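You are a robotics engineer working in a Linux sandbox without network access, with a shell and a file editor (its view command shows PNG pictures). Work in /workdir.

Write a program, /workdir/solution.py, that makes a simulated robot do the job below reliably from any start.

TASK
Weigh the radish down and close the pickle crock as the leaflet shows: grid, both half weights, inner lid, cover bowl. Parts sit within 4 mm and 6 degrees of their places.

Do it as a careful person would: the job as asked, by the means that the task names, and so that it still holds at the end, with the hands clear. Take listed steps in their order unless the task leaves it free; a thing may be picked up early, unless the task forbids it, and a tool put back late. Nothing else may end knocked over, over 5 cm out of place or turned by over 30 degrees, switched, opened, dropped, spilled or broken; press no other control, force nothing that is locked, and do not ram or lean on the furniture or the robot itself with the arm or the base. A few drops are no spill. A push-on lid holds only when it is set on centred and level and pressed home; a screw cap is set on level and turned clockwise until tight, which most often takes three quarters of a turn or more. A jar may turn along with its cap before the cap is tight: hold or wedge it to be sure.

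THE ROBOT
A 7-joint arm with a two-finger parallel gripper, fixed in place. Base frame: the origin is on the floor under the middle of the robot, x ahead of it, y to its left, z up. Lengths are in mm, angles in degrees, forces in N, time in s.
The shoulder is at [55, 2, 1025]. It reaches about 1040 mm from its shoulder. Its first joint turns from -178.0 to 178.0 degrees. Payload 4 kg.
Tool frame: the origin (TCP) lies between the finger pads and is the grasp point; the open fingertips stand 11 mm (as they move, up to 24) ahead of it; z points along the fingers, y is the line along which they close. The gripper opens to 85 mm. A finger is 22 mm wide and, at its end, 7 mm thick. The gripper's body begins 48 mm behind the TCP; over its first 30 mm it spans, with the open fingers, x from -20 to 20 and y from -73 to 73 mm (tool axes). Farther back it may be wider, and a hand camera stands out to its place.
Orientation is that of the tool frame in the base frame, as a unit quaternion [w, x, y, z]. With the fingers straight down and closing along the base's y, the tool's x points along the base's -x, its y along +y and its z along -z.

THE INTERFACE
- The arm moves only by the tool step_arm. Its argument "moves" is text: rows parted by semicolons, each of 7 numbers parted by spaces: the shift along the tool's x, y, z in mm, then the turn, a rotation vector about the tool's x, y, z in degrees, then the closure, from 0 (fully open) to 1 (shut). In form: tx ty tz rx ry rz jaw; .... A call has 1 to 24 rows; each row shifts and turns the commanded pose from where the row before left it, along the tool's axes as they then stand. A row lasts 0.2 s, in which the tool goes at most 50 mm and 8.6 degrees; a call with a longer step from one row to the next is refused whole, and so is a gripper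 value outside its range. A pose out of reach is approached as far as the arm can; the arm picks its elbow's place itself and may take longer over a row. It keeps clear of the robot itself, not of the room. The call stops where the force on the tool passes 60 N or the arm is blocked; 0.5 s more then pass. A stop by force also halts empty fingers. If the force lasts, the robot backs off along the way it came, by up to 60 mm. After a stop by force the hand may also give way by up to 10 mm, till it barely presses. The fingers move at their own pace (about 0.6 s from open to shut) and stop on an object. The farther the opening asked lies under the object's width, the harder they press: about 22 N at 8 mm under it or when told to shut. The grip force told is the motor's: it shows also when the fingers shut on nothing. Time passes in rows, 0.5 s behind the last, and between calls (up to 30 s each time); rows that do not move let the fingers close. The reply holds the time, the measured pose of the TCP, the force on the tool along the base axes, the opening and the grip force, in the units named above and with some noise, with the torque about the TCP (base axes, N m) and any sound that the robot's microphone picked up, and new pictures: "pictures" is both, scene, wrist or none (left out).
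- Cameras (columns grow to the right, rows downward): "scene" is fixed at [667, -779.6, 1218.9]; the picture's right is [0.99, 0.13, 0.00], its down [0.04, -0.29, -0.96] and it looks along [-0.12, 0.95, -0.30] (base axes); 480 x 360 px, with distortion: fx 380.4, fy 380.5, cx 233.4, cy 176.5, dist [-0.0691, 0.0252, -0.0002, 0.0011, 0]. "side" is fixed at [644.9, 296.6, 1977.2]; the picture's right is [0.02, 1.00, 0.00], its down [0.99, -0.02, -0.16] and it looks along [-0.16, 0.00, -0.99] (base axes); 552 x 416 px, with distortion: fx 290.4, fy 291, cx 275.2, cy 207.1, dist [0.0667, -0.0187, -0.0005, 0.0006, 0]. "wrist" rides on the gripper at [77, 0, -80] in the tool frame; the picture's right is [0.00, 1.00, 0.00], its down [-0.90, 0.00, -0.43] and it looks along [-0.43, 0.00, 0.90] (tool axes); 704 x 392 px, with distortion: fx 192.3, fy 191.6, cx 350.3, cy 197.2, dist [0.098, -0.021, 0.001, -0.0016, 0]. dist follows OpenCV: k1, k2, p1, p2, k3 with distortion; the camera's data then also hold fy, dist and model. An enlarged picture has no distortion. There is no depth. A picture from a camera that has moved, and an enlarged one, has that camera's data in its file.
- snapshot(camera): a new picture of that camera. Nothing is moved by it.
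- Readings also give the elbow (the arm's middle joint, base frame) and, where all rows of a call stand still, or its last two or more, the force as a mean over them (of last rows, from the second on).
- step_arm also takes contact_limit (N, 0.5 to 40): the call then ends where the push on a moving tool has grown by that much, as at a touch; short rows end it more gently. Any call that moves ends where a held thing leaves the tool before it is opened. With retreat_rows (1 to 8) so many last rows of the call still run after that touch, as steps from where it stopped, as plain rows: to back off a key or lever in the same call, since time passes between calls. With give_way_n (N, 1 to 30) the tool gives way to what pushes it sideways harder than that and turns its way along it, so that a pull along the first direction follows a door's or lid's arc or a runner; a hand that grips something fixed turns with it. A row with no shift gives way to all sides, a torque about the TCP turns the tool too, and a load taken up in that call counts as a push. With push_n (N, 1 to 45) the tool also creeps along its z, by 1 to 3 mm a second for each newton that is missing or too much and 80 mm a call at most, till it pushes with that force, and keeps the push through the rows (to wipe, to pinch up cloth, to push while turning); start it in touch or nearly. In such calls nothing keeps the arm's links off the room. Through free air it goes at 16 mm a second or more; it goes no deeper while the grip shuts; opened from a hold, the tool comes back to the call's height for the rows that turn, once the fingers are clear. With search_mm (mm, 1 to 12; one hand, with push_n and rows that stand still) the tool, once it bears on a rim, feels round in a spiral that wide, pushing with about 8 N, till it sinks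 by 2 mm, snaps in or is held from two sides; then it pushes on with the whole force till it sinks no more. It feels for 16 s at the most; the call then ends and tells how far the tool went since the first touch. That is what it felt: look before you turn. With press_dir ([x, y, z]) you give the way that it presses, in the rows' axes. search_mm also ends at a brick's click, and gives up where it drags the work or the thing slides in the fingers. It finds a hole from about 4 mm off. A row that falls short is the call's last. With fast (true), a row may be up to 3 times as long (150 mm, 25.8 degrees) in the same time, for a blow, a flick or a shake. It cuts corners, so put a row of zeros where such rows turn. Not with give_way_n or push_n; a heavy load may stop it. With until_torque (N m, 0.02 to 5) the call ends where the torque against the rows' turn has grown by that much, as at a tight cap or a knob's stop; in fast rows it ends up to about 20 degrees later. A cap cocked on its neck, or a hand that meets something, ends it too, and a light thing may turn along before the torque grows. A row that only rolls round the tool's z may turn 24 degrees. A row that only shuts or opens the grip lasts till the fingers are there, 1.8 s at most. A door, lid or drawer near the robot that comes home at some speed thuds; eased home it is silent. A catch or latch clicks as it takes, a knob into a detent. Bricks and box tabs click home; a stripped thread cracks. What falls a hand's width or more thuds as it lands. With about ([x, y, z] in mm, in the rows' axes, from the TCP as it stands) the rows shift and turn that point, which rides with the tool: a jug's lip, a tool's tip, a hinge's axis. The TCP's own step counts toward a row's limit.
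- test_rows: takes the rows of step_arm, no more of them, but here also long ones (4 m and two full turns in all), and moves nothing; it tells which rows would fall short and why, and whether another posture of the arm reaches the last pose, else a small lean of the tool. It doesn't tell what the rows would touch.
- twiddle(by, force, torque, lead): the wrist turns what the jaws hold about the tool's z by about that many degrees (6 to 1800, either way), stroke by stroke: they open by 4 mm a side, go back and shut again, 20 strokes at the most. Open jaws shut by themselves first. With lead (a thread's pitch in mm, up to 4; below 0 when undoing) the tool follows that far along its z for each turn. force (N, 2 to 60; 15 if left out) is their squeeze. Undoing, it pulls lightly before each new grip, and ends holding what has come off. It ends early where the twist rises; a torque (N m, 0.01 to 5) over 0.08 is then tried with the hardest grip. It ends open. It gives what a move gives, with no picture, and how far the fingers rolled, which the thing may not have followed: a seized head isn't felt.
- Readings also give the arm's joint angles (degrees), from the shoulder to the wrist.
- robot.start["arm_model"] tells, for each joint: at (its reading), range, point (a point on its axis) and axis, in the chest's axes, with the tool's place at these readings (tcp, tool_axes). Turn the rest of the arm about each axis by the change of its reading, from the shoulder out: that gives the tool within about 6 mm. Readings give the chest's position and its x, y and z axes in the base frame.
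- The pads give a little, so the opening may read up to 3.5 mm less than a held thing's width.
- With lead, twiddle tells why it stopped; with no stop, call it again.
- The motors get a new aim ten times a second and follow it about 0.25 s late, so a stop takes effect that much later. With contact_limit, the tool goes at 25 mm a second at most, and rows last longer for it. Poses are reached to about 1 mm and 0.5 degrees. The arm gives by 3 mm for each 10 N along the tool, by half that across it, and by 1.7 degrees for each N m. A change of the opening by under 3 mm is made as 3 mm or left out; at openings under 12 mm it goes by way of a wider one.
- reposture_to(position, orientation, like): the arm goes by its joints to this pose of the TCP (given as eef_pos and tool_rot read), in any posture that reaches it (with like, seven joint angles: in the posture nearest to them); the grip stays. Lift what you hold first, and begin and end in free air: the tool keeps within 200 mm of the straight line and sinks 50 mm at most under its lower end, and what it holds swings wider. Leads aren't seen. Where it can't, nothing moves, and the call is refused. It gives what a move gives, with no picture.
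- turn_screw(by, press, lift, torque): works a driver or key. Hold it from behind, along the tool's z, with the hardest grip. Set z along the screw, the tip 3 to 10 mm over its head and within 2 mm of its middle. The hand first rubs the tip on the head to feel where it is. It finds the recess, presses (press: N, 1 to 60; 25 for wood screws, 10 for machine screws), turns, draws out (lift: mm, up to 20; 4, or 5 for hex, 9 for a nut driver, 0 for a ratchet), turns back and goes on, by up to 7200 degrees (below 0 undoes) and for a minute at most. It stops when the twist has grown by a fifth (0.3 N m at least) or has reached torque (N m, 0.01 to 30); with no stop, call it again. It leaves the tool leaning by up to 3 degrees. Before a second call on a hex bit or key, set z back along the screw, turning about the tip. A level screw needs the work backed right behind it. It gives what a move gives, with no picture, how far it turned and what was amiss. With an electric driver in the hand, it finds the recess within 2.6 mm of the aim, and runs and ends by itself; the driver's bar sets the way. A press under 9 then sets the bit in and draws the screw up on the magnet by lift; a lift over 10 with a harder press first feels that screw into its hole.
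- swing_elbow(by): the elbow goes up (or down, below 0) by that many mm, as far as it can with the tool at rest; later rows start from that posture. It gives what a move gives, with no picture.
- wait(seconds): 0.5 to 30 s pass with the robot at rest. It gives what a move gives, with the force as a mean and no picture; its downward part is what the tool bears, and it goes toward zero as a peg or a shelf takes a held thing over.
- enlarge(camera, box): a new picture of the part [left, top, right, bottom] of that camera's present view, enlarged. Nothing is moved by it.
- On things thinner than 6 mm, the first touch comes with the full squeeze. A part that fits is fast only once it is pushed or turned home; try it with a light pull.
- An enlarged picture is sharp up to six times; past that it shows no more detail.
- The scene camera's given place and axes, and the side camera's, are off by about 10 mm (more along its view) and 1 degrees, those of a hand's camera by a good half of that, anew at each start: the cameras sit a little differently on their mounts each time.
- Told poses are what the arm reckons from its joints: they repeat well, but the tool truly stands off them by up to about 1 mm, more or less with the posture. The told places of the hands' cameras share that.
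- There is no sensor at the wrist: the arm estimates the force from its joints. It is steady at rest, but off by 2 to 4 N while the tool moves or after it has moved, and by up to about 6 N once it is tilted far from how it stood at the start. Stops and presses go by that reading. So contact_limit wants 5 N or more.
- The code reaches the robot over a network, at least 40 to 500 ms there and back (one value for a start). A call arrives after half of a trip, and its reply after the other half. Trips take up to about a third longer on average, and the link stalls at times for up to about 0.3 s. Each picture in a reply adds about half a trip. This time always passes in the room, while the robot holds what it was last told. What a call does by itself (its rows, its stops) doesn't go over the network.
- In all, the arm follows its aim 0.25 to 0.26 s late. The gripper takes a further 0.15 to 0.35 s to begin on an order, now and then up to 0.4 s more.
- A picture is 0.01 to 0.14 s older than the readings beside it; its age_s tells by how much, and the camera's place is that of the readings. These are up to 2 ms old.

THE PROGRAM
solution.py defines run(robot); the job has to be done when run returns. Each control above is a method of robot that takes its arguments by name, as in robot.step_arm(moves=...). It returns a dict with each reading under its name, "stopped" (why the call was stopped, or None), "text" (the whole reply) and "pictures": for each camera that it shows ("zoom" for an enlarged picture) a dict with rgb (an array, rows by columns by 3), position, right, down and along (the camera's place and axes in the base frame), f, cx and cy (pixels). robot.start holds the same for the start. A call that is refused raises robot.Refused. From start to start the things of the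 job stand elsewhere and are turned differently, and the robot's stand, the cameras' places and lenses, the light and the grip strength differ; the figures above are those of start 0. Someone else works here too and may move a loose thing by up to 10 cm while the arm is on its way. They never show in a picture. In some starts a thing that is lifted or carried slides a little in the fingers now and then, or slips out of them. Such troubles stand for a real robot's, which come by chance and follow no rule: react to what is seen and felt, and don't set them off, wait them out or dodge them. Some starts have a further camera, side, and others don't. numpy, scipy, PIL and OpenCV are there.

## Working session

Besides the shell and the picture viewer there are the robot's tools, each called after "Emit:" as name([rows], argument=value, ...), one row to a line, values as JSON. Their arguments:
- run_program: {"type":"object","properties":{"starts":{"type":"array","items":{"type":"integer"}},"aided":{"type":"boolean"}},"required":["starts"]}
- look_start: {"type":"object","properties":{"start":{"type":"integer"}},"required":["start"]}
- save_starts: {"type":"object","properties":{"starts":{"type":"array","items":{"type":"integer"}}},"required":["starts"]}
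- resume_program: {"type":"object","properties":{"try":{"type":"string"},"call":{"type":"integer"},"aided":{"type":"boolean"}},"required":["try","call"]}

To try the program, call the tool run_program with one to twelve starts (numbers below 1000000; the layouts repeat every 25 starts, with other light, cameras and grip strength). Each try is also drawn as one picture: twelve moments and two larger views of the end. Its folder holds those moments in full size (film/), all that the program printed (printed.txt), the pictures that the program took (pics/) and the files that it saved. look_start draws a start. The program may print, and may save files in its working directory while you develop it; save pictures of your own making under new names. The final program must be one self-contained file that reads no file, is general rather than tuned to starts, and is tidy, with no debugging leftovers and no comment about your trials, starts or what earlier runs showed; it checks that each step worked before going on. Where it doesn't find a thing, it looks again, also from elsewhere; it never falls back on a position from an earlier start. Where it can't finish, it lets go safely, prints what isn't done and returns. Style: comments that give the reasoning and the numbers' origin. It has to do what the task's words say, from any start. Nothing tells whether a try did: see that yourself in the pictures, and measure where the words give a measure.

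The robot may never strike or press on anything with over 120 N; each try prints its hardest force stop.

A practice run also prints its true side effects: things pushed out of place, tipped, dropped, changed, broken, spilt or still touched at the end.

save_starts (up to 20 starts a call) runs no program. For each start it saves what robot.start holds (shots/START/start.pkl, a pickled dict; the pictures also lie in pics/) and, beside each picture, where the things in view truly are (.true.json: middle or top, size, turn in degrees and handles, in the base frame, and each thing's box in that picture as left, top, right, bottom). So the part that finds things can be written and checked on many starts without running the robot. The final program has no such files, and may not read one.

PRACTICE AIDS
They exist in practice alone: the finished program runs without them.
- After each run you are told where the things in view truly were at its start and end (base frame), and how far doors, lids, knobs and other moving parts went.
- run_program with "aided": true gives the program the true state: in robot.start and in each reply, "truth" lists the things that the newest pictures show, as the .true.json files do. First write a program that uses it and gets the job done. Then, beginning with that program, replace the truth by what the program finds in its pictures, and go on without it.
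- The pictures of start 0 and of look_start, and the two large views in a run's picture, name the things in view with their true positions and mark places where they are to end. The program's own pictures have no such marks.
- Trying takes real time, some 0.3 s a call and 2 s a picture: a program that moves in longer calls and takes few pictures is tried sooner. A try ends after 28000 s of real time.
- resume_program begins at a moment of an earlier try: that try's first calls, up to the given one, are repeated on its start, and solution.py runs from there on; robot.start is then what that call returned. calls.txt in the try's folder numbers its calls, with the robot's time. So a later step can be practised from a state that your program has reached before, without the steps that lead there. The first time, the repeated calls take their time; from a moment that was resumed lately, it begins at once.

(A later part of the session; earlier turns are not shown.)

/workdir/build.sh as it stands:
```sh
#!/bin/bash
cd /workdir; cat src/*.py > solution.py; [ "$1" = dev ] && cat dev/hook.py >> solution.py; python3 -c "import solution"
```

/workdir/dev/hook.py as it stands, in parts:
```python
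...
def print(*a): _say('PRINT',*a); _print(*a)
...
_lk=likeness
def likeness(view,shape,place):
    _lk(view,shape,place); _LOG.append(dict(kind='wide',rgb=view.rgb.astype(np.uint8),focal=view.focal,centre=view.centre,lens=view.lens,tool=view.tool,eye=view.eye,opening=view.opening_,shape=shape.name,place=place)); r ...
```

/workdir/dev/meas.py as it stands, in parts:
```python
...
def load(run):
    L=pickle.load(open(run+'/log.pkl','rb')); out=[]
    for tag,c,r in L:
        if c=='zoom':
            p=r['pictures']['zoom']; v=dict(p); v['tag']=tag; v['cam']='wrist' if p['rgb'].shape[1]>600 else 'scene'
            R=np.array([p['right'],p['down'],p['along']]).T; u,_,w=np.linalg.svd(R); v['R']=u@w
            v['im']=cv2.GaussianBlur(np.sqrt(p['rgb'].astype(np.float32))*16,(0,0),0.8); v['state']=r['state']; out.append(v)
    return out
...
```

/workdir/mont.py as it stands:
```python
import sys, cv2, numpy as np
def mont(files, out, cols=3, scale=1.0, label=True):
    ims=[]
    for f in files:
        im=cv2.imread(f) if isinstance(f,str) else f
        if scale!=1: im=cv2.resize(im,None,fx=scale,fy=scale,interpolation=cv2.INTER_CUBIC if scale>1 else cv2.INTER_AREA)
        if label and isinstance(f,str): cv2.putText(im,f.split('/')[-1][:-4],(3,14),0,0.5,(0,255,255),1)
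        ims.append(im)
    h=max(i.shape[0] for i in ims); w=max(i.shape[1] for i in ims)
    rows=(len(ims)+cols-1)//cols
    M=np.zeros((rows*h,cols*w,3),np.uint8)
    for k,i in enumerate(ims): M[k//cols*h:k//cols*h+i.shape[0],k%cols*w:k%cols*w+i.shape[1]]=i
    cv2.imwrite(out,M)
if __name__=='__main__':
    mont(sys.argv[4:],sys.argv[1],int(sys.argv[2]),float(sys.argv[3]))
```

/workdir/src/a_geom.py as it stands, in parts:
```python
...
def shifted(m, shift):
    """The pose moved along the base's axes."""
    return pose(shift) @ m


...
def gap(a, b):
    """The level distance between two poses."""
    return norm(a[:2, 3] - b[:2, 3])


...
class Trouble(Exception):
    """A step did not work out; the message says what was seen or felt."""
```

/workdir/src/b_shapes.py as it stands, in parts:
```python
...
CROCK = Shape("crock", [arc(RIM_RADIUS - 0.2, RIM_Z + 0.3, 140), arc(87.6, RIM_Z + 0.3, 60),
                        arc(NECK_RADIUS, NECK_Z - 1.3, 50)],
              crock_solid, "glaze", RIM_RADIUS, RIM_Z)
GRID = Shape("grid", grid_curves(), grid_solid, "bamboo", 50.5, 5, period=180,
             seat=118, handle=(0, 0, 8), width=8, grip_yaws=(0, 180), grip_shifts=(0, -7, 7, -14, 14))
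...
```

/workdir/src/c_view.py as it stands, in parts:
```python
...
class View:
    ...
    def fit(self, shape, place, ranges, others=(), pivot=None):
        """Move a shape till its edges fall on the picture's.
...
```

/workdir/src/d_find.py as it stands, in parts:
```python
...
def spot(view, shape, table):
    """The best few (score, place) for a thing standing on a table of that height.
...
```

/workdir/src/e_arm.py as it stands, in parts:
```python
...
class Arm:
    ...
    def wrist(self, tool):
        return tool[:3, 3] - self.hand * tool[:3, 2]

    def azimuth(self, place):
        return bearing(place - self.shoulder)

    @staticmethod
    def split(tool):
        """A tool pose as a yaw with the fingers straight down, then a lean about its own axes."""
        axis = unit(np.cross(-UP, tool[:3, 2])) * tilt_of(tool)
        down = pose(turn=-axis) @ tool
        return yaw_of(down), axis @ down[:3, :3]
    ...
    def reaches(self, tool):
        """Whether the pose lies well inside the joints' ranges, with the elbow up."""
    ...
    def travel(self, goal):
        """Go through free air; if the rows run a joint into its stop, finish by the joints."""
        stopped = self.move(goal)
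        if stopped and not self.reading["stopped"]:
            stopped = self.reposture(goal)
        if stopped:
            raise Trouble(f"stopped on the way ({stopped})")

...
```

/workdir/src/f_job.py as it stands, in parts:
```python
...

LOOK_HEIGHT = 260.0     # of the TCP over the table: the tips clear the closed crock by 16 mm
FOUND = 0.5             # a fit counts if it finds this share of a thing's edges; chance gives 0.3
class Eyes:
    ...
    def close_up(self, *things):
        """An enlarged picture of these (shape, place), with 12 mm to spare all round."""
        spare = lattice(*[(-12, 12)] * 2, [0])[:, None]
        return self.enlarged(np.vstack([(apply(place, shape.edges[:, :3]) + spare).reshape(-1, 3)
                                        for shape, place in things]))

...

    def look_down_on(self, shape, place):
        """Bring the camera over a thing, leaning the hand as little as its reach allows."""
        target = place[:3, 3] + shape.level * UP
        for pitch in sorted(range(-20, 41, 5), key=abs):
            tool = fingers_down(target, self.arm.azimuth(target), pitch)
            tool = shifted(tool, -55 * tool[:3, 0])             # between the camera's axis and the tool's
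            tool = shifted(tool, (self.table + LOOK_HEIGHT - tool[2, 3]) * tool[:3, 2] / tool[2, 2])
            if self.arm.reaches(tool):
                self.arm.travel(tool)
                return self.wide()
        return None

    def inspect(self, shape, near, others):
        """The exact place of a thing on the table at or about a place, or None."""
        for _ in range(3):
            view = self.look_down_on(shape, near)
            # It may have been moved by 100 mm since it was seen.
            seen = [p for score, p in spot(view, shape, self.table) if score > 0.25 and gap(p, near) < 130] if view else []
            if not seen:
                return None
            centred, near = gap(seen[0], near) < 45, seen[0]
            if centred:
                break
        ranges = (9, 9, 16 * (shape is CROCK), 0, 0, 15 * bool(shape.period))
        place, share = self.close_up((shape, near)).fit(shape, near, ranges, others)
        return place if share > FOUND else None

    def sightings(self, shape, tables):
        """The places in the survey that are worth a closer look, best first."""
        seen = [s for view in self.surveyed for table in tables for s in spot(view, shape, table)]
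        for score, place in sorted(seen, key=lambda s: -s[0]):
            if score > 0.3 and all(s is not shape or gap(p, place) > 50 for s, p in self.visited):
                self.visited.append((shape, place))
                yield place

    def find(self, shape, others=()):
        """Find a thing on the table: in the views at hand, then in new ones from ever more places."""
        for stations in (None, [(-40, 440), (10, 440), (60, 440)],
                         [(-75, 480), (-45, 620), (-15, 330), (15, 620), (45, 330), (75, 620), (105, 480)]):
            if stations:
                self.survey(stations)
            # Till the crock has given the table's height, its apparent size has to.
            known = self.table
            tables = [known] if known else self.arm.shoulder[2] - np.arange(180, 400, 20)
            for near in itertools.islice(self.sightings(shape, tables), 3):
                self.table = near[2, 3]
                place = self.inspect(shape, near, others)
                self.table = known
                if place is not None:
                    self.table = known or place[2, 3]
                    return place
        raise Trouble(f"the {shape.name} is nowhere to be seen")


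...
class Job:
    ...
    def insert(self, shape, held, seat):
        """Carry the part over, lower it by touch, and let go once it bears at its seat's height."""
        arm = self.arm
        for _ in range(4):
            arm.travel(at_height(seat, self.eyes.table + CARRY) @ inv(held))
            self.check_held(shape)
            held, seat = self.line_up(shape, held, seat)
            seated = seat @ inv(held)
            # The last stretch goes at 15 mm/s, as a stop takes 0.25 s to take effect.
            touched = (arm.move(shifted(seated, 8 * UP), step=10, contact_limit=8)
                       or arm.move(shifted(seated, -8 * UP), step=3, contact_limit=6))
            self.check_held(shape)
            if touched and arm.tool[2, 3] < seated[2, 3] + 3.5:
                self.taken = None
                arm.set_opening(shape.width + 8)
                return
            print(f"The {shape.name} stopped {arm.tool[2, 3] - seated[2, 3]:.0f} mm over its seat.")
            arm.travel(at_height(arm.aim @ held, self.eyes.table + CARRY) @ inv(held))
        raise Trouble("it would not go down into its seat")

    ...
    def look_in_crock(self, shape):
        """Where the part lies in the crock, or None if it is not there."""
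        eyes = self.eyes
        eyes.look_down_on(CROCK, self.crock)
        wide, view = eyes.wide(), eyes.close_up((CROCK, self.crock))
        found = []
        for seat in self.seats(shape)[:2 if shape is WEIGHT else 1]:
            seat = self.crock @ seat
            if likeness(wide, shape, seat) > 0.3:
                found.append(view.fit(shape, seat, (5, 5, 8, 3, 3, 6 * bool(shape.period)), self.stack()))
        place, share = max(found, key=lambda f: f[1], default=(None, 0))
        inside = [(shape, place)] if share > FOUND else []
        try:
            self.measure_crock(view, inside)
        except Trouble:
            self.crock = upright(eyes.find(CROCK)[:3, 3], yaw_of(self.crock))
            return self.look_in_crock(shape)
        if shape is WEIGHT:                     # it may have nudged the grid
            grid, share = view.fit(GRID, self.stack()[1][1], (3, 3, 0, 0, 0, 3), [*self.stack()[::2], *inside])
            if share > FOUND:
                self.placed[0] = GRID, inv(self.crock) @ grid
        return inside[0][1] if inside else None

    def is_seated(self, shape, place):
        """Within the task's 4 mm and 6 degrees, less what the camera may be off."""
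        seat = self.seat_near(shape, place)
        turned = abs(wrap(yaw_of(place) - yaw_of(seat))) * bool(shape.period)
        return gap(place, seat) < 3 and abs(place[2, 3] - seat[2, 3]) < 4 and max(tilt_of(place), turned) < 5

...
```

View /workdir/runs/013_start2008/film.png

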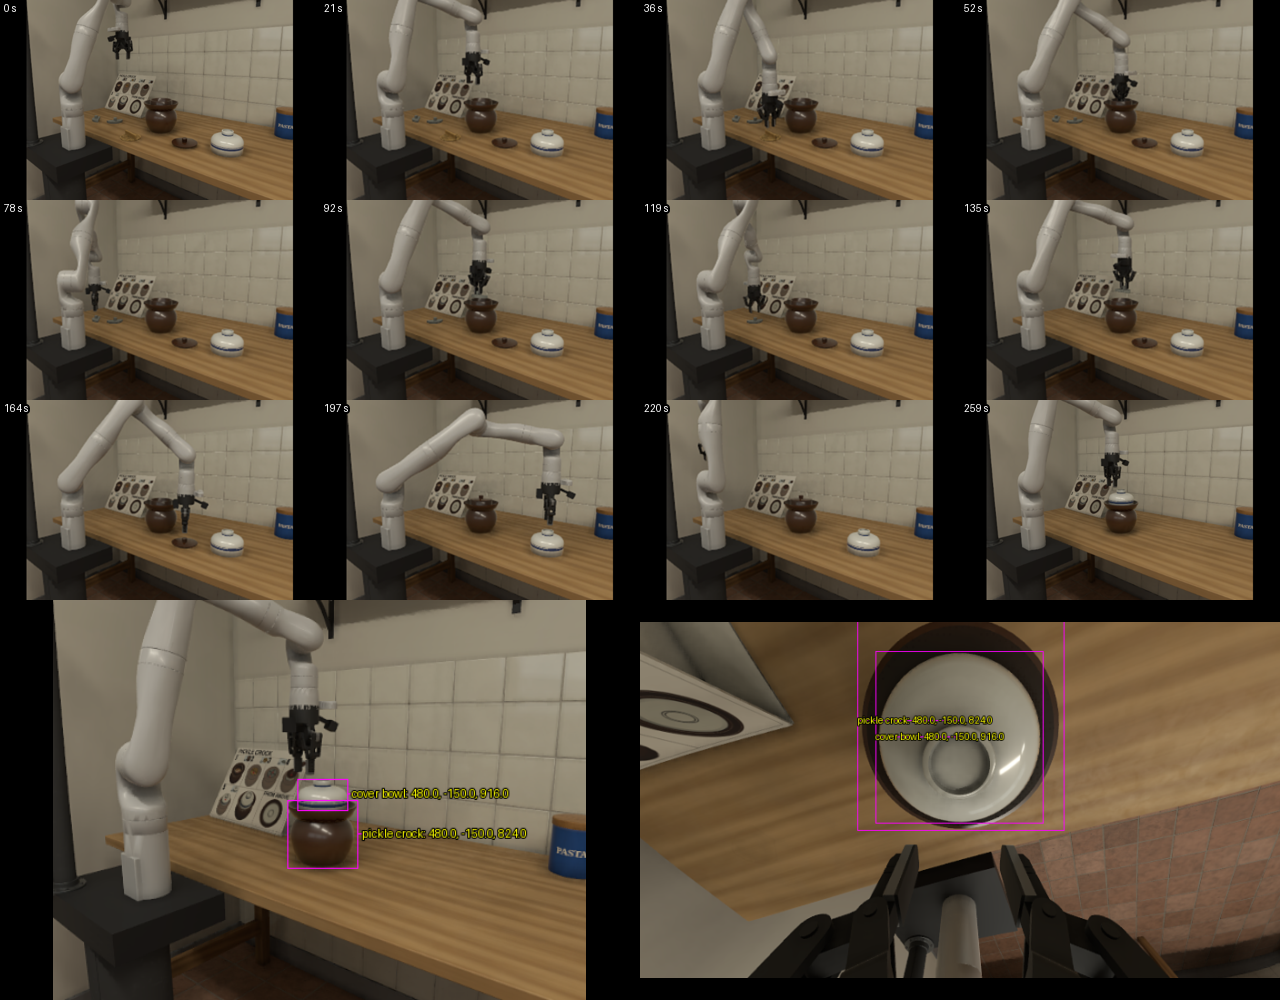

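```bash
cd /workdir && python3 - <<'E'
p='src/f_job.py'; s=open(p).read()
s=s.replace("""LOOK_HEIGHT = 260.0     # of the TCP over the table: the tips clear the closed crock by 16 mm""","""LOOK_HEIGHT = 275.0     # of the TCP over the table: the tips clear the closed crock by 30 mm""")
s=s.replace("tool = shifted(tool, -55 * tool[:3, 0]) ","tool = shifted(tool, -48 * tool[:3, 0]) ")
s=s.replace("""        for _ in range(3):
            view = self.look_down_on(shape, near)
            # It may have been moved by 100 mm since it was seen.
            seen = [p for score, p in spot(view, shape, self.table) if score > 0.25 and gap(p, near) < 130] if view else []
            if not seen:
                return None
            centred, near = gap(seen[0], near) < 45, seen[0]
            if centred:
                break
        ranges = (9, 9, 16 * (shape is CROCK), 0, 0, 15 * bool(shape.period))
        place, share = self.close_up((shape, near)).fit(shape, near, ranges, others)
        return place if share > FOUND else None
""","""        for _ in range(4):
            self.look_down_on(shape, near)
            # It may have been moved by 100 mm since it was seen.
            seen = [p for score, p in spot(self.wide(), shape, near[2, 3]) if score > 0.25 and gap(p, near) < 130]
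            if not seen:
                return None
            place = seen[0]
            if gap(place, near) < 45:
                ranges = (12, 12, 20 * (shape is CROCK), 0, 0, 15 * bool(shape.period))
                place, share = self.close_up((shape, place)).fit(shape, place, ranges, others)
                # The crock's size in the picture gives the table's height; repeat till that stands.
                if abs(place[2, 3] - near[2, 3]) < 2:
                    return place if share > FOUND else None
            near = place
        return None
""")
s=s.replace("""        for pitch in sorted(range(-20, 41, 5), key=abs):""","""        for pitch in sorted(range(-20, 46, 5), key=abs):""")
s=s.replace("""            tool = shifted(tool, (self.table + LOOK_HEIGHT - tool[2, 3]) * tool[:3, 2] / tool[2, 2])
            if self.arm.reaches(tool):
                self.arm.travel(tool)
                return self.wide()
        return None
""","""            tool = shifted(tool, (place[2, 3] + LOOK_HEIGHT - tool[2, 3]) * tool[:3, 2] / tool[2, 2])
            if self.arm.reaches(tool):
                return self.arm.travel(tool)
        raise Trouble(f"the {shape.name} seems to be out of reach")
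""")
s=s.replace("""            known = self.table
            tables = [known] if known else self.arm.shoulder[2] - np.arange(180, 400, 20)
            for near in itertools.islice(self.sightings(shape, tables), 3):
                self.table = near[2, 3]
                place = self.inspect(shape, near, others)
                self.table = known
                if place is not None:
                    self.table = known or place[2, 3]
                    return place
""","""            tables = [self.table] if self.table else self.arm.shoulder[2] - np.arange(180, 400, 15)
            for near in itertools.islice(self.sightings(shape, tables), 3):
                place = self.inspect(shape, near, others)
                if place is not None:
                    self.table = self.table or place[2, 3]
                    return place
""")
s=s.replace("""            if score > 0.3 and all(s is not shape or gap(p, place) > 50 for s, p in self.visited):
""","""            new = all(s is not shape or gap(p, place) > 50 for s, p in self.visited)
            if score > 0.3 and new and self.viewpoint(shape, place) is not None:
""")
s=s.replace('''    def look_down_on(self, shape, place):
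        """Bring the camera over a thing, leaning the hand as little as its reach allows."""
''','''    def viewpoint(self, shape, place):
        """The hand's pose for a look down on a thing, leaning as little as its reach allows, or None."""
''')
s=s.replace("""                return self.arm.travel(tool)
        raise Trouble(f"the {shape.name} seems to be out of reach")
""","""                return tool
        return None

    def look_down_on(self, shape, place):
        tool = self.viewpoint(shape, place)
        if tool is None:
            raise Trouble(f"the {shape.name} is out of reach")
        self.arm.travel(tool)
        return self.wide()
""")
s=s.replace("""            self.look_down_on(shape, near)
            # It may have been moved by 100 mm since it was seen.
            seen = [p for score, p in spot(self.wide(), shape, near[2, 3]) if score > 0.25 and gap(p, near) < 130]""","""            view = self.look_down_on(shape, near)
            # It may have been moved by 100 mm since it was seen.
            seen = [p for score, p in spot(view, shape, near[2, 3]) if score > 0.25 and gap(p, near) < 130]""")
s=s.replace("""        eyes.look_down_on(CROCK, self.crock)
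        wide, view = eyes.wide(), eyes.close_up((CROCK, self.crock))""","""        wide, view = eyes.look_down_on(CROCK, self.crock), eyes.close_up((CROCK, self.crock))""")
s=s.replace("""            if likeness(wide, shape, seat) > 0.3:""","""            # The grid's slats are unmistakable; the other parts' edges are much like those under them.
            if shape is GRID or likeness(wide, shape, seat) > 0.35:""")
s=s.replace("abs(place[2, 3] - seat[2, 3]) < 4 and","place[2, 3] < seat[2, 3] + 3.5 and")
open(p,'w').write(s)
p='dev/hook.py'; s=open(p).read()
s=s.replace("_lk(view,shape,place); _LOG","r=_lk(view,shape,place); _LOG").replace("place=place)); return 1","place=place)); return r")
open(p,'w').write(s)
E
./build.sh dev
```

```text
(no output)
```

Emit:
run_program(starts=[2014,2001,2002,2003,2004,2005])

```text
start 2014: the program ran to its end; ended at 295 s after 141 calls; force stops 0; side effects: none; picture: runs/014_start2014/film.png
truly, at the start (base frame, mm): bamboo grid middle [366.0, -56.0, 754.0], turned -6.0 degrees; half weight middle [552.0, 226.0, 756.0], turned -96.0 degrees; half weight middle [470.0, 305.0, 756.0], turned -105.0 degrees; inner lid middle [369.0, -214.0, 755.0], turned -9.0 degrees; cover bowl middle [464.0, -398.0, 784.0], turned 19.0 degrees; pickle crock middle [530.0, 0.0, 824.0], turned -90.0 degrees
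truly, at the end (base frame, mm): bamboo grid middle [530.0, 0.0, 872.0], turned -90.0 degrees; half weight middle [558.0, 0.0, 879.0], turned -90.0 degrees; half weight middle [503.0, -1.0, 879.0], turned 90.0 degrees; inner lid middle [530.0, 0.0, 916.0], turned 20.0 degrees; cover bowl middle [530.0, 0.0, 916.0], turned 49.0 degrees; pickle crock middle [530.0, 0.0, 824.0], turned -90.0 degrees
Trouble with the half weight: it is no longer where it was.
The radish is weighed down and the crock is closed.

start 2001: the program ran to its end; ended at 286 s after 136 calls; force stops 0; side effects: none; picture: runs/014_start2001/film.png
truly, at the start (base frame, mm): bamboo grid middle [365.0, 351.0, 754.0], turned -65.0 degrees; half weight middle [503.0, 287.0, 756.0], turned 9.0 degrees; half weight middle [376.0, 496.0, 756.0], turned -11.0 degrees; inner lid middle [339.0, -71.0, 755.0], turned -35.0 degrees; cover bowl middle [492.0, -407.0, 784.0], turned -19.0 degrees
truly, at the end (base frame, mm): bamboo grid middle [530.0, 2.0, 872.0], turned 90.0 degrees; half weight middle [503.0, -1.0, 879.0], turned 89.0 degrees; half weight middle [559.0, 1.0, 879.0], turned -90.0 degrees; cover bowl middle [530.0, 0.0, 916.0], turned 11.0 degrees; pickle crock middle [530.0, 0.0, 824.0], turned -90.0 degrees
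Trouble with the half weight: it is no longer where it was.
The radish is weighed down and the crock is closed.

start 2002: the program ran to its end; ended at 375 s after 203 calls; force stops 0; side effects: none; picture: runs/014_start2002/film.png
truly, at the start (base frame, mm): bamboo grid middle [249.0, 444.0, 754.0], turned -25.0 degrees; half weight middle [250.0, 631.0, 756.0], turned 24.0 degrees; half weight middle [123.0, 590.0, 756.0], turned 98.0 degrees; inner lid middle [320.0, 207.0, 755.0], turned -171.0 degrees; cover bowl middle [601.0, 75.0, 784.0], turned 97.0 degrees; pickle crock middle [445.0, 375.0, 824.0], turned -45.0 degrees
truly, at the end (base frame, mm): bamboo grid middle [446.0, 376.0, 872.0], turned 135.0 degrees; half weight middle [427.0, 356.0, 879.0], turned 133.0 degrees; half weight middle [466.0, 396.0, 879.0], turned -45.0 degrees; inner lid middle [446.0, 375.0, 916.0], turned -156.0 degrees; cover bowl middle [445.0, 375.0, 916.0], turned 127.0 degrees; pickle crock middle [445.0, 375.0, 824.0], turned -45.0 degrees
Trouble with the half weight: the fingers read 0 mm, so they do not hold its handle.
Trouble with the cover bowl: stopped on the way (stopped in row 10: the held thing left the tool; the commanded pose is now the measured one).
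Trouble with the cover bowl: the fingers read 37 mm, so they do not hold its handle.
The radish is weighed down and the crock is closed.

start 2003: the program ran to its end; ended at 244 s after 121 calls; force stops 0; side effects: none; picture: runs/014_start2003/film.png
truly, at the start (base frame, mm): bamboo grid middle [161.0, 485.0, 754.0], turned 114.0 degrees; half weight middle [321.0, 539.0, 756.0], turned -110.0 degrees; half weight middle [19.0, 611.0, 756.0], turned 115.0 degrees; inner lid middle [323.0, 305.0, 755.0], turned 163.0 degrees; cover bowl middle [547.0, 247.0, 784.0], turned 103.0 degrees; pickle crock middle [445.0, 446.0, 824.0], turned -45.0 degrees
truly, at the end (base frame, mm): bamboo grid middle [446.0, 446.0, 872.0], turned 135.0 degrees; half weight middle [466.0, 467.0, 879.0], turned -45.0 degrees; half weight middle [424.0, 426.0, 879.0], turned 135.0 degrees; inner lid middle [445.0, 446.0, 916.0], turned 118.0 degrees; cover bowl middle [445.0, 446.0, 916.0], turned 117.0 degrees; pickle crock middle [445.0, 446.0, 824.0], turned -45.0 degrees
The radish is weighed down and the crock is closed.

start 2004: the program ran to its end; ended at 224 s after 134 calls; force stops 0; side effects: none; picture: runs/014_start2004/film.png
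truly, at the start (base frame, mm): bamboo grid middle [505.0, 185.0, 754.0], turned -77.0 degrees; half weight middle [498.0, 335.0, 756.0], turned 62.0 degrees; half weight middle [381.0, 481.0, 756.0], turned 49.0 degrees; inner lid middle [410.0, -280.0, 755.0], turned 60.0 degrees; cover bowl middle [576.0, -326.0, 784.0], turned 93.0 degrees; pickle crock middle [580.0, 0.0, 824.0], turned -90.0 degrees
truly, at the end (base frame, mm): bamboo grid middle [580.0, 1.0, 872.0], turned 90.0 degrees; half weight middle [609.0, 0.0, 879.0], turned -90.0 degrees; half weight middle [552.0, 1.0, 879.0], turned 90.0 degrees; inner lid middle [580.0, 0.0, 916.0], turned 90.0 degrees; cover bowl middle [577.0, 0.0, 916.0], turned 117.0 degrees; pickle crock middle [580.0, 0.0, 824.0], turned -90.0 degrees; leaflet middle [843.0, 258.0, 873.0], turned -104.0 degrees
The cover bowl stopped 6 mm over its seat.
The radish is weighed down and the crock is closed.

start 2005: the program ran to its end; ended at 214 s after 125 calls; force stops 0; side effects: none; picture: runs/014_start2005/film.png
truly, at the start (base frame, mm): bamboo grid middle [517.0, 216.0, 754.0], turned -71.0 degrees; half weight middle [347.0, 34.0, 756.0], turned -164.0 degrees; half weight middle [413.0, 437.0, 756.0], turned -148.0 degrees; inner lid middle [344.0, -111.0, 755.0], turned 143.0 degrees; cover bowl middle [452.0, -319.0, 784.0], turned -125.0 degrees; pickle crock middle [530.0, 0.0, 824.0], turned -90.0 degrees
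truly, at the end (base frame, mm): bamboo grid middle [531.0, 0.0, 872.0], turned 90.0 degrees; half weight middle [558.0, 0.0, 879.0], turned -90.0 degrees; half weight middle [502.0, 1.0, 879.0], turned 90.0 degrees; inner lid middle [529.0, -1.0, 916.0], turned 173.0 degrees; cover bowl middle [530.0, 0.0, 916.0], turned -95.0 degrees; pickle crock middle [530.0, 0.0, 824.0], turned -90.0 degrees
The radish is weighed down and the crock is closed.
```

```bash
cd /workdir/runs/ && grep -A40 "plan ('cover" 014_start2004/dev.txt | cut -c1-210; echo; grep -B6 -A3 "PRINT Trouble" 014_start2014/dev.txt 014_start2001/dev.txt -h| cut -c1-180;  grep -h "inspect ('half" 014_start2014/dev.txt 014_start2001/dev.txt
```

```text
plan ('cover bowl', 'grip yaw -30 pitch 0', 'seat', '[580.2  -0.1 871.5] yaw 30.0 tilt 0.0')
   t 185.0 2 to [ 576.  -325.9 1038. ] got [574.8, -326.2, 1038.3] F [-0.8, -0.7, 0.4] w 67.7 J [-29  45  11  41  -8  94   6]  
   t 191.8 13 to [ 576.  -325.9  880. ] got [575.2, -326.4, 880.0] F [-0.7, -0.2, 1.2] w 67.7 J [-28  49  10  63  -8  69   8] 12 
  fit42 cover bowl [ 576.  -326.2  739.5] yaw 0.0 tilt 0.0 share 0.74 167 moved [ 0.1 -0.3  0. ] [0. 0. 0.] 0.2s
   t 193.0 1 to [ 576.  -326.2  865. ] got [575.8, -326.9, 866.1] F [-0.4, -0.1, 0.8] w 67.7 J [-28  50  10  64  -8  67   8]  
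   t 195.3 9 to [ 576.  -326.2  835. ] got [575.8, -325.9, 835.0] F [-0.3, -1.6, -0.3] w 67.7 J [-28  52  10  66  -8  63   8] 8 
   t 197.2 2 to [ 576.  -326.1  835. ] got [575.8, -326.3, 835.4] F [-0.2, -1.7, -0.1] w 48.1 J [-28  52  10  66  -8  63   8]  
   t 200.6 14 to [ 576.  -326.2 1038. ] got [575.9, -326.1, 1038.6] F [-0.6, 0.0, -3.4] w 48.1 J [-29  45  10  41  -7  95   6]  
   t 203.1 10 to [ 580.1   -0.3 1038.4] got [580.4, 0.2, 1037.4] F [0.3, -1.8, -1.7] w 47.7 J [ 1 30  1 68  0 82  1]  
  fit43 cover bowl [580.8  -0.2 939.8] yaw 29.9 tilt 0.3 share 0.69 145 moved [0.2 0.  1.6] [-0.2  0.1  0. ] 0.2s
  fit44 crock [579.8  -0.  739.5] yaw 90.0 tilt 0.0 share 1.00 87 moved [0.1 0.4 0. ] [0. 0. 0.] 0.1s
   t 204.3 1 to [ 579.5   -0.2 1019. ] got [580.6, -0.5, 1018.1] F [0.1, 0.1, -2.1] w 47.7 J [ 0 30  1 71 -1 79  1]  
  fit45 cover bowl [580.4  -0.3 920.3] yaw 29.9 tilt 0.0 share 0.63 145 moved [-0.4 -0.   0.3] [ 0.   0.3 -0. ] 0.2s
  fit46 crock [579.7  -0.2 739.5] yaw 90.0 tilt 0.0 share 1.00 94 moved [-0.2  0.1  0. ] [0. 0. 0.] 0.1s
   t 205.5 1 to [ 579.9   -0.4 1019.3] got [580.5, -0.3, 1018.5] F [0.1, -0.4, -2.2] w 47.7 J [ 0 30  1 71 -1 79  1]  
   t 208.0 7 to [579.9  -0.4 977.3] got [580.7, -0.4, 976.9] F [0.2, 0.1, -3.4] w 47.4 J [ 0 32  1 76 -1 72  1] 8 
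   t 209.4 8 to [579.9  -0.4 961.3] got [581.0, -0.3, 975.7] F [-0.7, 0.7, -1.9] w 47.4 J [ 0 32  1 76 -1 72  1] 6 stopped in row 4: the force on the tool changed by as much as was asked; the commanded pose now
PRINT The cover bowl stopped 6 mm over its seat.
   t 210.4 2 to [ 581.    -0.3 1040.3] got [580.0, -0.6, 1039.3] F [-0.4, -0.2, -2.3] w 47.4 J [ 0 30  1 68 -1 83  1]  
   t 211.2 1 to [ 579.9   -0.4 1040.3] got [579.1, -0.2, 1040.2] F [-1.4, -0.3, -1.7] w 47.4 J [ 0 30  1 68 -1 83  1]  
  fit47 cover bowl [577.2   0.5 935.5] yaw 29.9 tilt 3.3 share 0.68 150 moved [ 2.8 -0.5  6.9] [-0.3 -3.3 -0. ] 0.2s
  fit48 crock [579.7   0.2 739.5] yaw 90.0 tilt 0.0 share 1.00 92 moved [ 0.4 -0.   0. ] [0. 0. 0.] 0.1s
   t 212.4 1 to [ 575.9   -0.6 1026.1] got [575.3, -0.1, 1025.9] F [-1.4, -0.3, -1.7] w 47.4 J [ 0 27  1 75 -1 75  1]  
  fit49 cover bowl [581.   -0.  922.7] yaw 30.0 tilt 3.5 share 0.64 145 moved [-3.5  0.4 -1. ] [ 0.2  3.4 -0. ] 0.2s
  fit50 crock [579.9  -0.1 739.5] yaw 90.0 tilt 0.0 share 1.00 93 moved [-0.3 -0.2  0. ] [0. 0. 0.] 0.1s
   t 213.6 1 to [ 580.4   -0.5 1025.1] got [579.9, -0.2, 1025.5] F [-1.7, -0.8, -1.7] w 47.4 J [ 0 30  1 70 -1 80  1]  
  fit51 cover bowl [578.3   0.2 921.8] yaw 29.9 tilt 3.0 share 0.64 150 moved [3.  0.6 1. ] [ 0.6 -2.9 -0. ] 0.2s
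  fit52 crock [579.9   0.  739.5] yaw 90.0 tilt 0.0 share 1.00 95 moved [0.2 0.1 0. ] [0. 0. 0.] 0.1s
   t 214.8 1 to [ 576.6    0.4 1025.9] got [576.8, 0.1, 1026.3] F [-0.3, -0.6, -1.6] w 47.4 J [ 1 28  1 74  0 76  1]  
  fit53 cover bowl [579.3  -0.3 921.7] yaw 30.4 tilt 0.5 share 0.62 150 moved [0.2 0.3 0.1] [ 0.2 -0.2 -0. ] 0.2s
  fit54 crock [579.9   0.1 739.5] yaw 90.0 tilt 0.0 share 1.00 93 moved [0.1 0.  0. ] [0. 0. 0.] 0.1s
   t 216.0 1 to [ 576.3    0.7 1026. ] got [575.7, 0.4, 1025.9] F [-0.4, -1.1, -1.5] w 47.4 J [ 1 27  1 74  0 76  0]  
   t 218.4 7 to [576.3   0.7 984. ] got [576.6, 0.6, 983.8] F [-1.5, -0.2, -2.2] w 47.4 J [ 1 29  1 80  0 69  0] 8 
   t 220.3 8 to [576.3   0.7 968. ] got [576.9, 0.9, 976.1] F [-0.9, -0.6, -1.0] w 47.4 J [ 1 29  1 80  0 68  0] 6 stopped in row 6: the force on the tool changed by as much as was asked; the commanded pose now
   t 221.6 2 to [576.9   0.9 976.1] got [576.5, 0.1, 976.0] F [-0.3, -0.8, 1.1] w 55.9 J [ 1 29  1 80  0 68  0]  
   t 222.8 3 to [ 576.8    0.7 1014.5] got [576.2, 0.1, 1015.0] F [0.6, -1.2, 0.9] w 55.9 J [ 1 28  1 76  0 74  0]  
   t 223.6 1 to [ 531.9    0.1 1014.5] got [531.8, 0.1, 1014.4] F [-0.6, -1.1, 0.9] w 55.9 J [ 0 24  1 82  0 74  1]  
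likeness cover bowl 0.80
  fit56 cover bowl [578.2   0.4 872.2] yaw 90.0 tilt 0.6 share 0.89 170 moved [0.3 1.6 0.7] [-0.6 -0.1  0. ] 0.5s
  fit57 crock [580.1   0.2 739.5] yaw 90.0 tilt 0.0 share 0.99 200 moved [ 0.1 -0.3  0. ] [0. 0. 0.] 0.2s
is_seated ('cover bowl', '[  0.2   1.9 132.7] yaw 0.0 tilt 0.6', True)

  fit23 half weight [525.2 228.7 739.9] yaw -95.8 tilt 0.0 share 0.81 144 moved [2.6 1.4 0. ] [ 0.   0.  -5.8] 0.3s
inspect ('half weight', array([523., 232., 740.]), '[525.2 228.7 739.9] yaw -95.8 tilt 0.0')
plan ('half weight', 'grip yaw 90 pitch 0', 'seat', '[531.7   0.1 862.9] yaw -89.7 tilt 0.0')
   t 138.0 6 to [550.1 226.2 983.6] got [550.1, 225.9, 983.8] F [-0.6, -0.9, -0.1] w 41.5 J [  8  38 -33  70  20  78 -45]  
   t 145.2 13 to [550.1 226.2 825.6] got [550.0, 225.8, 825.6] F [-0.9, -0.2, 0.9] w 41.5 J [  9  48 -29  84  26  55 -50] 12 
  fit24 half weight [521.2 230.1 739.9] yaw -97.6 tilt 0.0 share 0.09 145 moved [-1.  -4.1  0. ] [ 0.   0.  -1.8] 0.2s
PRINT Trouble with the half weight: it is no longer where it was.
   t 149.3 12 to [ 550.1  226.  1014.9] got [549.2, 225.7, 1015.8] F [-0.3, -1.6, -1.2] w 41.5 J [  8  36 -33  66  19  82 -44]  
   t 151.8 8 to [ 482.7    0.1 1014.9] got [481.4, -0.0, 1014.4] F [-0.1, -0.2, 0.6] w 41.5 J [-27  21 -38  91  13  72 -13]  
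likeness half weight 0.00
--
  fit11 half weight [372.1 467.5 740.6] yaw -11.0 tilt 0.0 share 0.87 144 moved [0.9 1.5 0. ] [0. 0. 4.] 0.2s
inspect ('half weight', array([373., 468., 741.]), '[372.1 467.5 740.6] yaw -11.0 tilt 0.0')
plan ('half weight', 'grip yaw 90 pitch 0', 'seat', '[531.1  -0.8 863.6] yaw -89.9 tilt 0.0')
   t 85.9 5 to [376.9 492.  984.3] got [376.4, 491.4, 983.2] F [-0.1, -0.6, 0.9] w 40.7 J [59 40  3 59 -2 80 23]  
   t 93.0 13 to [376.9 492.  826.3] got [376.0, 492.0, 825.4] F [-1.2, 0.0, -0.5] w 40.7 J [59 49  3 73 -3 58 24] 12 
  fit12 half weight [370.3 462.6 740.6] yaw -12.3 tilt 0.0 share 0.12 140 moved [-0.9 -5.1  0. ] [ 0.   0.  -1.3] 0.2s
PRINT Trouble with the half weight: it is no longer where it was.
   t 96.9 12 to [ 376.6  492.  1015.6] got [376.2, 491.9, 1016.1] F [-0.6, 0.5, 0.7] w 41.2 J [58 40  3 54 -2 86 23]  
   t 101.3 14 to [ 482.    -0.7 1015.6] got [481.3, -0.2, 1016.1] F [-0.7, 0.1, 0.0] w 41.2 J [22 18 29 92 -9 72 10]  
likeness half weight 0.00
inspect ('half weight', array([442., 316., 740.]), '[444.4 312.8 739.9] yaw -104.9 tilt 0.0')
inspect ('half weight', array([523., 232., 740.]), '[525.2 228.7 739.9] yaw -95.8 tilt 0.0')
inspect ('half weight', array([805., 226., 740.]), None)
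inspect ('half weight', array([966., 180., 740.]), None)
inspect ('half weight', array([496., 328., 740.]), '[512.2 289.3 739.9] yaw -96.1 tilt 0.0')
inspect ('half weight', array([373., 468., 741.]), '[372.1 467.5 740.6] yaw -11.0 tilt 0.0')
inspect ('half weight', array([505., 259., 741.]), '[507.2 258.2 740.6] yaw 8.5 tilt 0.0')
inspect ('half weight', array([ 508., -392.,  741.]), None)
inspect ('half weight', array([403., 513., 741.]), '[328.9 414.6 740.6] yaw -26.1 tilt 0.0')
```

```bash
cd /workdir/runs/ && grep -B5 -A2 "PRINT Trouble" 014_start2002/dev.txt | cut -c1-230; grep -h "inspect (" 014_start2002/dev.txt
```

```text
  fit23 half weight [152.3 593.1 739.7] yaw 98.0 tilt 0.0 share 0.80 159 moved [-0.3 -1.2  0. ] [0.  0.  0.7] 0.2s
   t 134.0 1 to [127.5 589.6 810.4] got [127.0, 589.4, 810.8] F [1.0, -1.3, 0.6] w 41.7 J [ 73  53 -21  71  19  59  92]  
   t 136.4 9 to [127.5 589.6 780.4] got [127.2, 589.0, 780.3] F [2.0, -1.1, 1.3] w 41.7 J [ 73  56 -20  72  20  56  91] 8 
   t 137.8 2 to [127.4 589.4 780.4] got [127.2, 589.2, 780.7] F [1.9, -0.8, 1.6] w 20.7 J [ 73  56 -20  72  20  56  91]  
   t 139.6 14 to [127.5 589.6 983.4] got [127.2, 589.4, 875.6] F [1.7, -0.7, -2.0] w 0.0 J [ 73  49 -23  67  18  67  93]  stopped in row 7: the held thing left the tool; the commanded pose is now the measured one
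PRINT Trouble with the half weight: the fingers read 0 mm, so they do not hold its handle.
   t 141.0 2 to [127.2 589.4 875.6] got [127.2, 589.8, 875.8] F [0.8, -0.5, -1.3] w 28.8 J [ 73  49 -23  67  18  68  93]  
   t 143.3 8 to [ 127.2  589.5 1014.7] got [126.8, 589.3, 1014.8] F [2.4, -1.0, -0.6] w 28.8 J [ 74  44 -24  51  16  88  96]  
--
   t 299.9 1 to [600.6  75.  865.2] got [601.2, 76.2, 864.9] F [1.8, -1.6, 1.2] w 67.5 J [-20  56 -59  79  48  72 -42]  
   t 302.1 8 to [600.6  75.  835.2] got [601.6, 75.0, 834.9] F [0.8, -0.3, 1.3] w 67.5 J [-20  58 -58  80  50  69 -43] 8 
   t 304.0 2 to [600.9  75.  835.1] got [601.9, 74.7, 835.3] F [1.6, -1.0, 1.9] w 47.7 J [-20  58 -58  80  50  69 -43]  
   t 307.5 14 to [ 600.6   75.  1038.2] got [600.2, 75.1, 1038.9] F [2.1, -2.4, -2.9] w 47.7 J [-18  46 -65  60  41  94 -33]  
   t 309.9 10 to [ 447.   375.4 1038.3] got [446.4, 375.2, 1038.1] F [2.8, -1.8, 0.1] w 37.2 J [ 16  47 -69  62  44  95 -27]  stopped in row 10: the held thing left the tool; the commanded pose is now the measured one
PRINT Trouble with the cover bowl: stopped on the way (stopped in row 10: the held thing left the tool; the commanded pose is now the measured one).
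   t 312.8 11 to [ 600.6   75.  1048.2] got [600.7, 74.8, 1048.3] F [0.8, -0.6, -0.4] w 0.0 J [-17  45 -62  58  39  95 -32]  
   t 318.1 14 to [600.6  75.  935.2] got [600.4, 75.2, 935.6] F [2.8, -0.8, 1.3] w 0.0 J [-20  50 -61  73  43  80 -38] 8 
--
  fit51 cover bowl [446.7 370.  872.3] yaw 134.5 tilt 0.2 share 0.74 160 moved [0.1 0.5 0. ] [-0. -0.  0.] 0.3s
   t 336.5 1 to [446.6 369.8 997.8] got [446.8, 370.3, 997.7] F [0.5, -0.7, 1.2] w 55.5 J [ 14  49 -69  69  44  89 -29]  
   t 338.7 8 to [446.6 369.8 967.8] got [446.9, 370.1, 967.9] F [1.4, -0.8, 1.2] w 55.5 J [ 13  50 -67  72  45  85 -30] 8 
   t 340.6 2 to [446.7 369.9 967.8] got [447.0, 369.9, 967.8] F [1.6, -1.6, 0.9] w 47.7 J [ 14  50 -67  72  45  85 -30]  
   t 342.0 7 to [ 446.6  369.8 1038.2] got [445.8, 370.3, 1022.7] F [1.4, -0.2, 0.1] w 37.2 J [ 15  47 -69  66  43  92 -28]  stopped in row 5: the held thing left the tool; the commanded pose is now the measured one
PRINT Trouble with the cover bowl: the fingers read 37 mm, so they do not hold its handle.
   t 343.0 2 to [ 446.6  369.8 1048.2] got [446.3, 369.9, 1048.7] F [1.4, -1.5, 1.0] w 0.0 J [ 16  46 -68  62  42  96 -26]  
   t 346.8 12 to [446.6 369.8 962.8] got [447.2, 369.2, 983.8] F [1.9, -0.2, 2.3] w 0.0 J [ 14  49 -67  71  44  87 -30] 8 stopped in row 10: the force on the tool changed by as much as was asked; the commanded pose now lies on the
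inspect ('crock', array([445., 374., 740.]), '[446.5 374.9 739.7] yaw 0.0 tilt 0.0')
inspect ('grid', array([256., 446., 740.]), '[249.2 443.6 739.7] yaw 154.8 tilt 0.0')
inspect ('half weight', array([259., 605., 740.]), '[262.2 604.7 739.7] yaw 23.9 tilt 0.0')
inspect ('half weight', array([151., 593., 740.]), '[151.  593.2 739.7] yaw 97.3 tilt 0.0')
inspect ('half weight', array([589.,  48., 740.]), None)
inspect ('half weight', array([967., -78., 740.]), None)
inspect ('half weight', array([540., 626., 740.]), None)
inspect ('half weight', array([158., 596., 740.]), '[156.8 596.7 739.7] yaw 103.8 tilt 0.0')
inspect ('inner lid', array([330., 210., 740.]), '[319.8 207.1 739.7] yaw 0.0 tilt 0.0')
inspect ('cover bowl', array([603.,  75., 740.]), '[600.1  75.6 739.7] yaw 0.0 tilt 0.0')
```

```bash
cd /workdir && python3 - <<'E'
import json,glob,pickle
print(json.dumps(json.load(open(glob.glob('shots/4/pics/*scene.true.json')[0])))[:2500])
for s in range(25):
    _,truth=pickle.load(open(sorted(glob.glob(f'runs/0[01]*_start{1000+s%25}/log.pkl'))[0],'rb'))
    print(s,[(t['name'][:7],[round(v) for v in t['centre']],round(t['yaw'])) for t in truth.values() if t['name'] not in ('bamboo grid','half weight','inner lid','cover bowl')])
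E
```

```text
{"time_s": 0.0, "things": [{"name": "bamboo grid", "centre": [505.0, 185.0, 754.0], "size": [101.0, 101.0, 28.0], "yaw": -77.0, "tilt": 0, "foot_top_z": [740.0, 768.0], "box": [198, 177, 229, 195]}, {"name": "half weight", "centre": [498.0, 335.0, 756.0], "size": [100.0, 45.0, 32.0], "yaw": 62.0, "tilt": 0, "foot_top_z": [740.0, 772.0], "box": [182, 168, 196, 182]}, {"name": "half weight", "centre": [381.0, 481.0, 756.0], "size": [100.0, 45.0, 32.0], "yaw": 49.0, "tilt": 0, "foot_top_z": [740.0, 772.0], "box": [134, 165, 150, 177]}, {"name": "inner lid", "centre": [410.0, -280.0, 755.0], "size": [116.0, 116.0, 30.0], "yaw": 60.0, "tilt": 0, "foot_top_z": [740.0, 770.0], "box": [274, 245, 328, 276]}, {"name": "cover bowl", "centre": [576.0, -326.0, 784.0], "size": [134.0, 134.0, 88.0], "yaw": 93.0, "tilt": 0, "foot_top_z": [740.0, 828.0], "box": [334, 208, 396, 263]}, {"name": "pickle crock", "centre": [580.0, 0.0, 824.0], "size": [184.0, 184.0, 168.0], "yaw": -90.0, "tilt": 0, "foot_top_z": [740.0, 908.0], "box": [239, 142, 304, 210]}]}
0 [('pickle ', [516, 304, 824], -45)]
1 [('leaflet', [729, 446, 873], -108), ('pickle ', [530, 0, 824], -90)]
2 [('pickle ', [445, 375, 824], -45)]
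3 [('pickle ', [445, 446, 824], -45)]
4 [('pickle ', [580, 0, 824], -90), ('leaflet', [843, 258, 873], -104)]
5 [('pickle ', [530, 0, 824], -90)]
6 [('pickle ', [480, -150, 824], -90)]
7 [('pickle ', [630, 0, 824], -90)]
8 [('pickle ', [480, -150, 824], -90), ('leaflet', [695, 304, 873], -94)]
9 [('pickle ', [516, 304, 824], -45)]
10 [('pickle ', [410, 410, 824], -45)]
11 [('pickle ', [445, 375, 824], -45)]
12 [('pickle ', [480, -100, 824], -90), ('leaflet', [790, 213, 873], -92)]
13 [('pickle ', [410, 410, 824], -45)]
14 [('pickle ', [530, 0, 824], -90)]
15 [('pickle ', [516, 304, 824], -45)]
16 [('pickle ', [445, 446, 824], -45)]
17 [('pickle ', [481, 340, 824], -45)]
18 [('pickle ', [410, 481, 824], -45)]
19 [('pickle ', [481, 340, 824], -45), ('leaflet', [371, 709, 873], -36)]
20 [('pickle ', [516, 304, 824], -45), ('leaflet', [414, 671, 873], -36)]
21 [('pickle ', [480, -150, 824], -90), ('leaflet', [746, 185, 873], -108)]
22 [('pickle ', [375, 446, 824], -45)]
23 [('pickle ', [580, 0, 824], -90)]
24 [('pickle ', [516, 375, 824], -45)]
```

```bash
cd /workdir/runs/014_start2004 && python3 ../../mont.py /workdir/tmp/m.png 2 1 fit045.jpg fit047.jpg fit049.jpg fit053.jpg
```

```text
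(no output)
```

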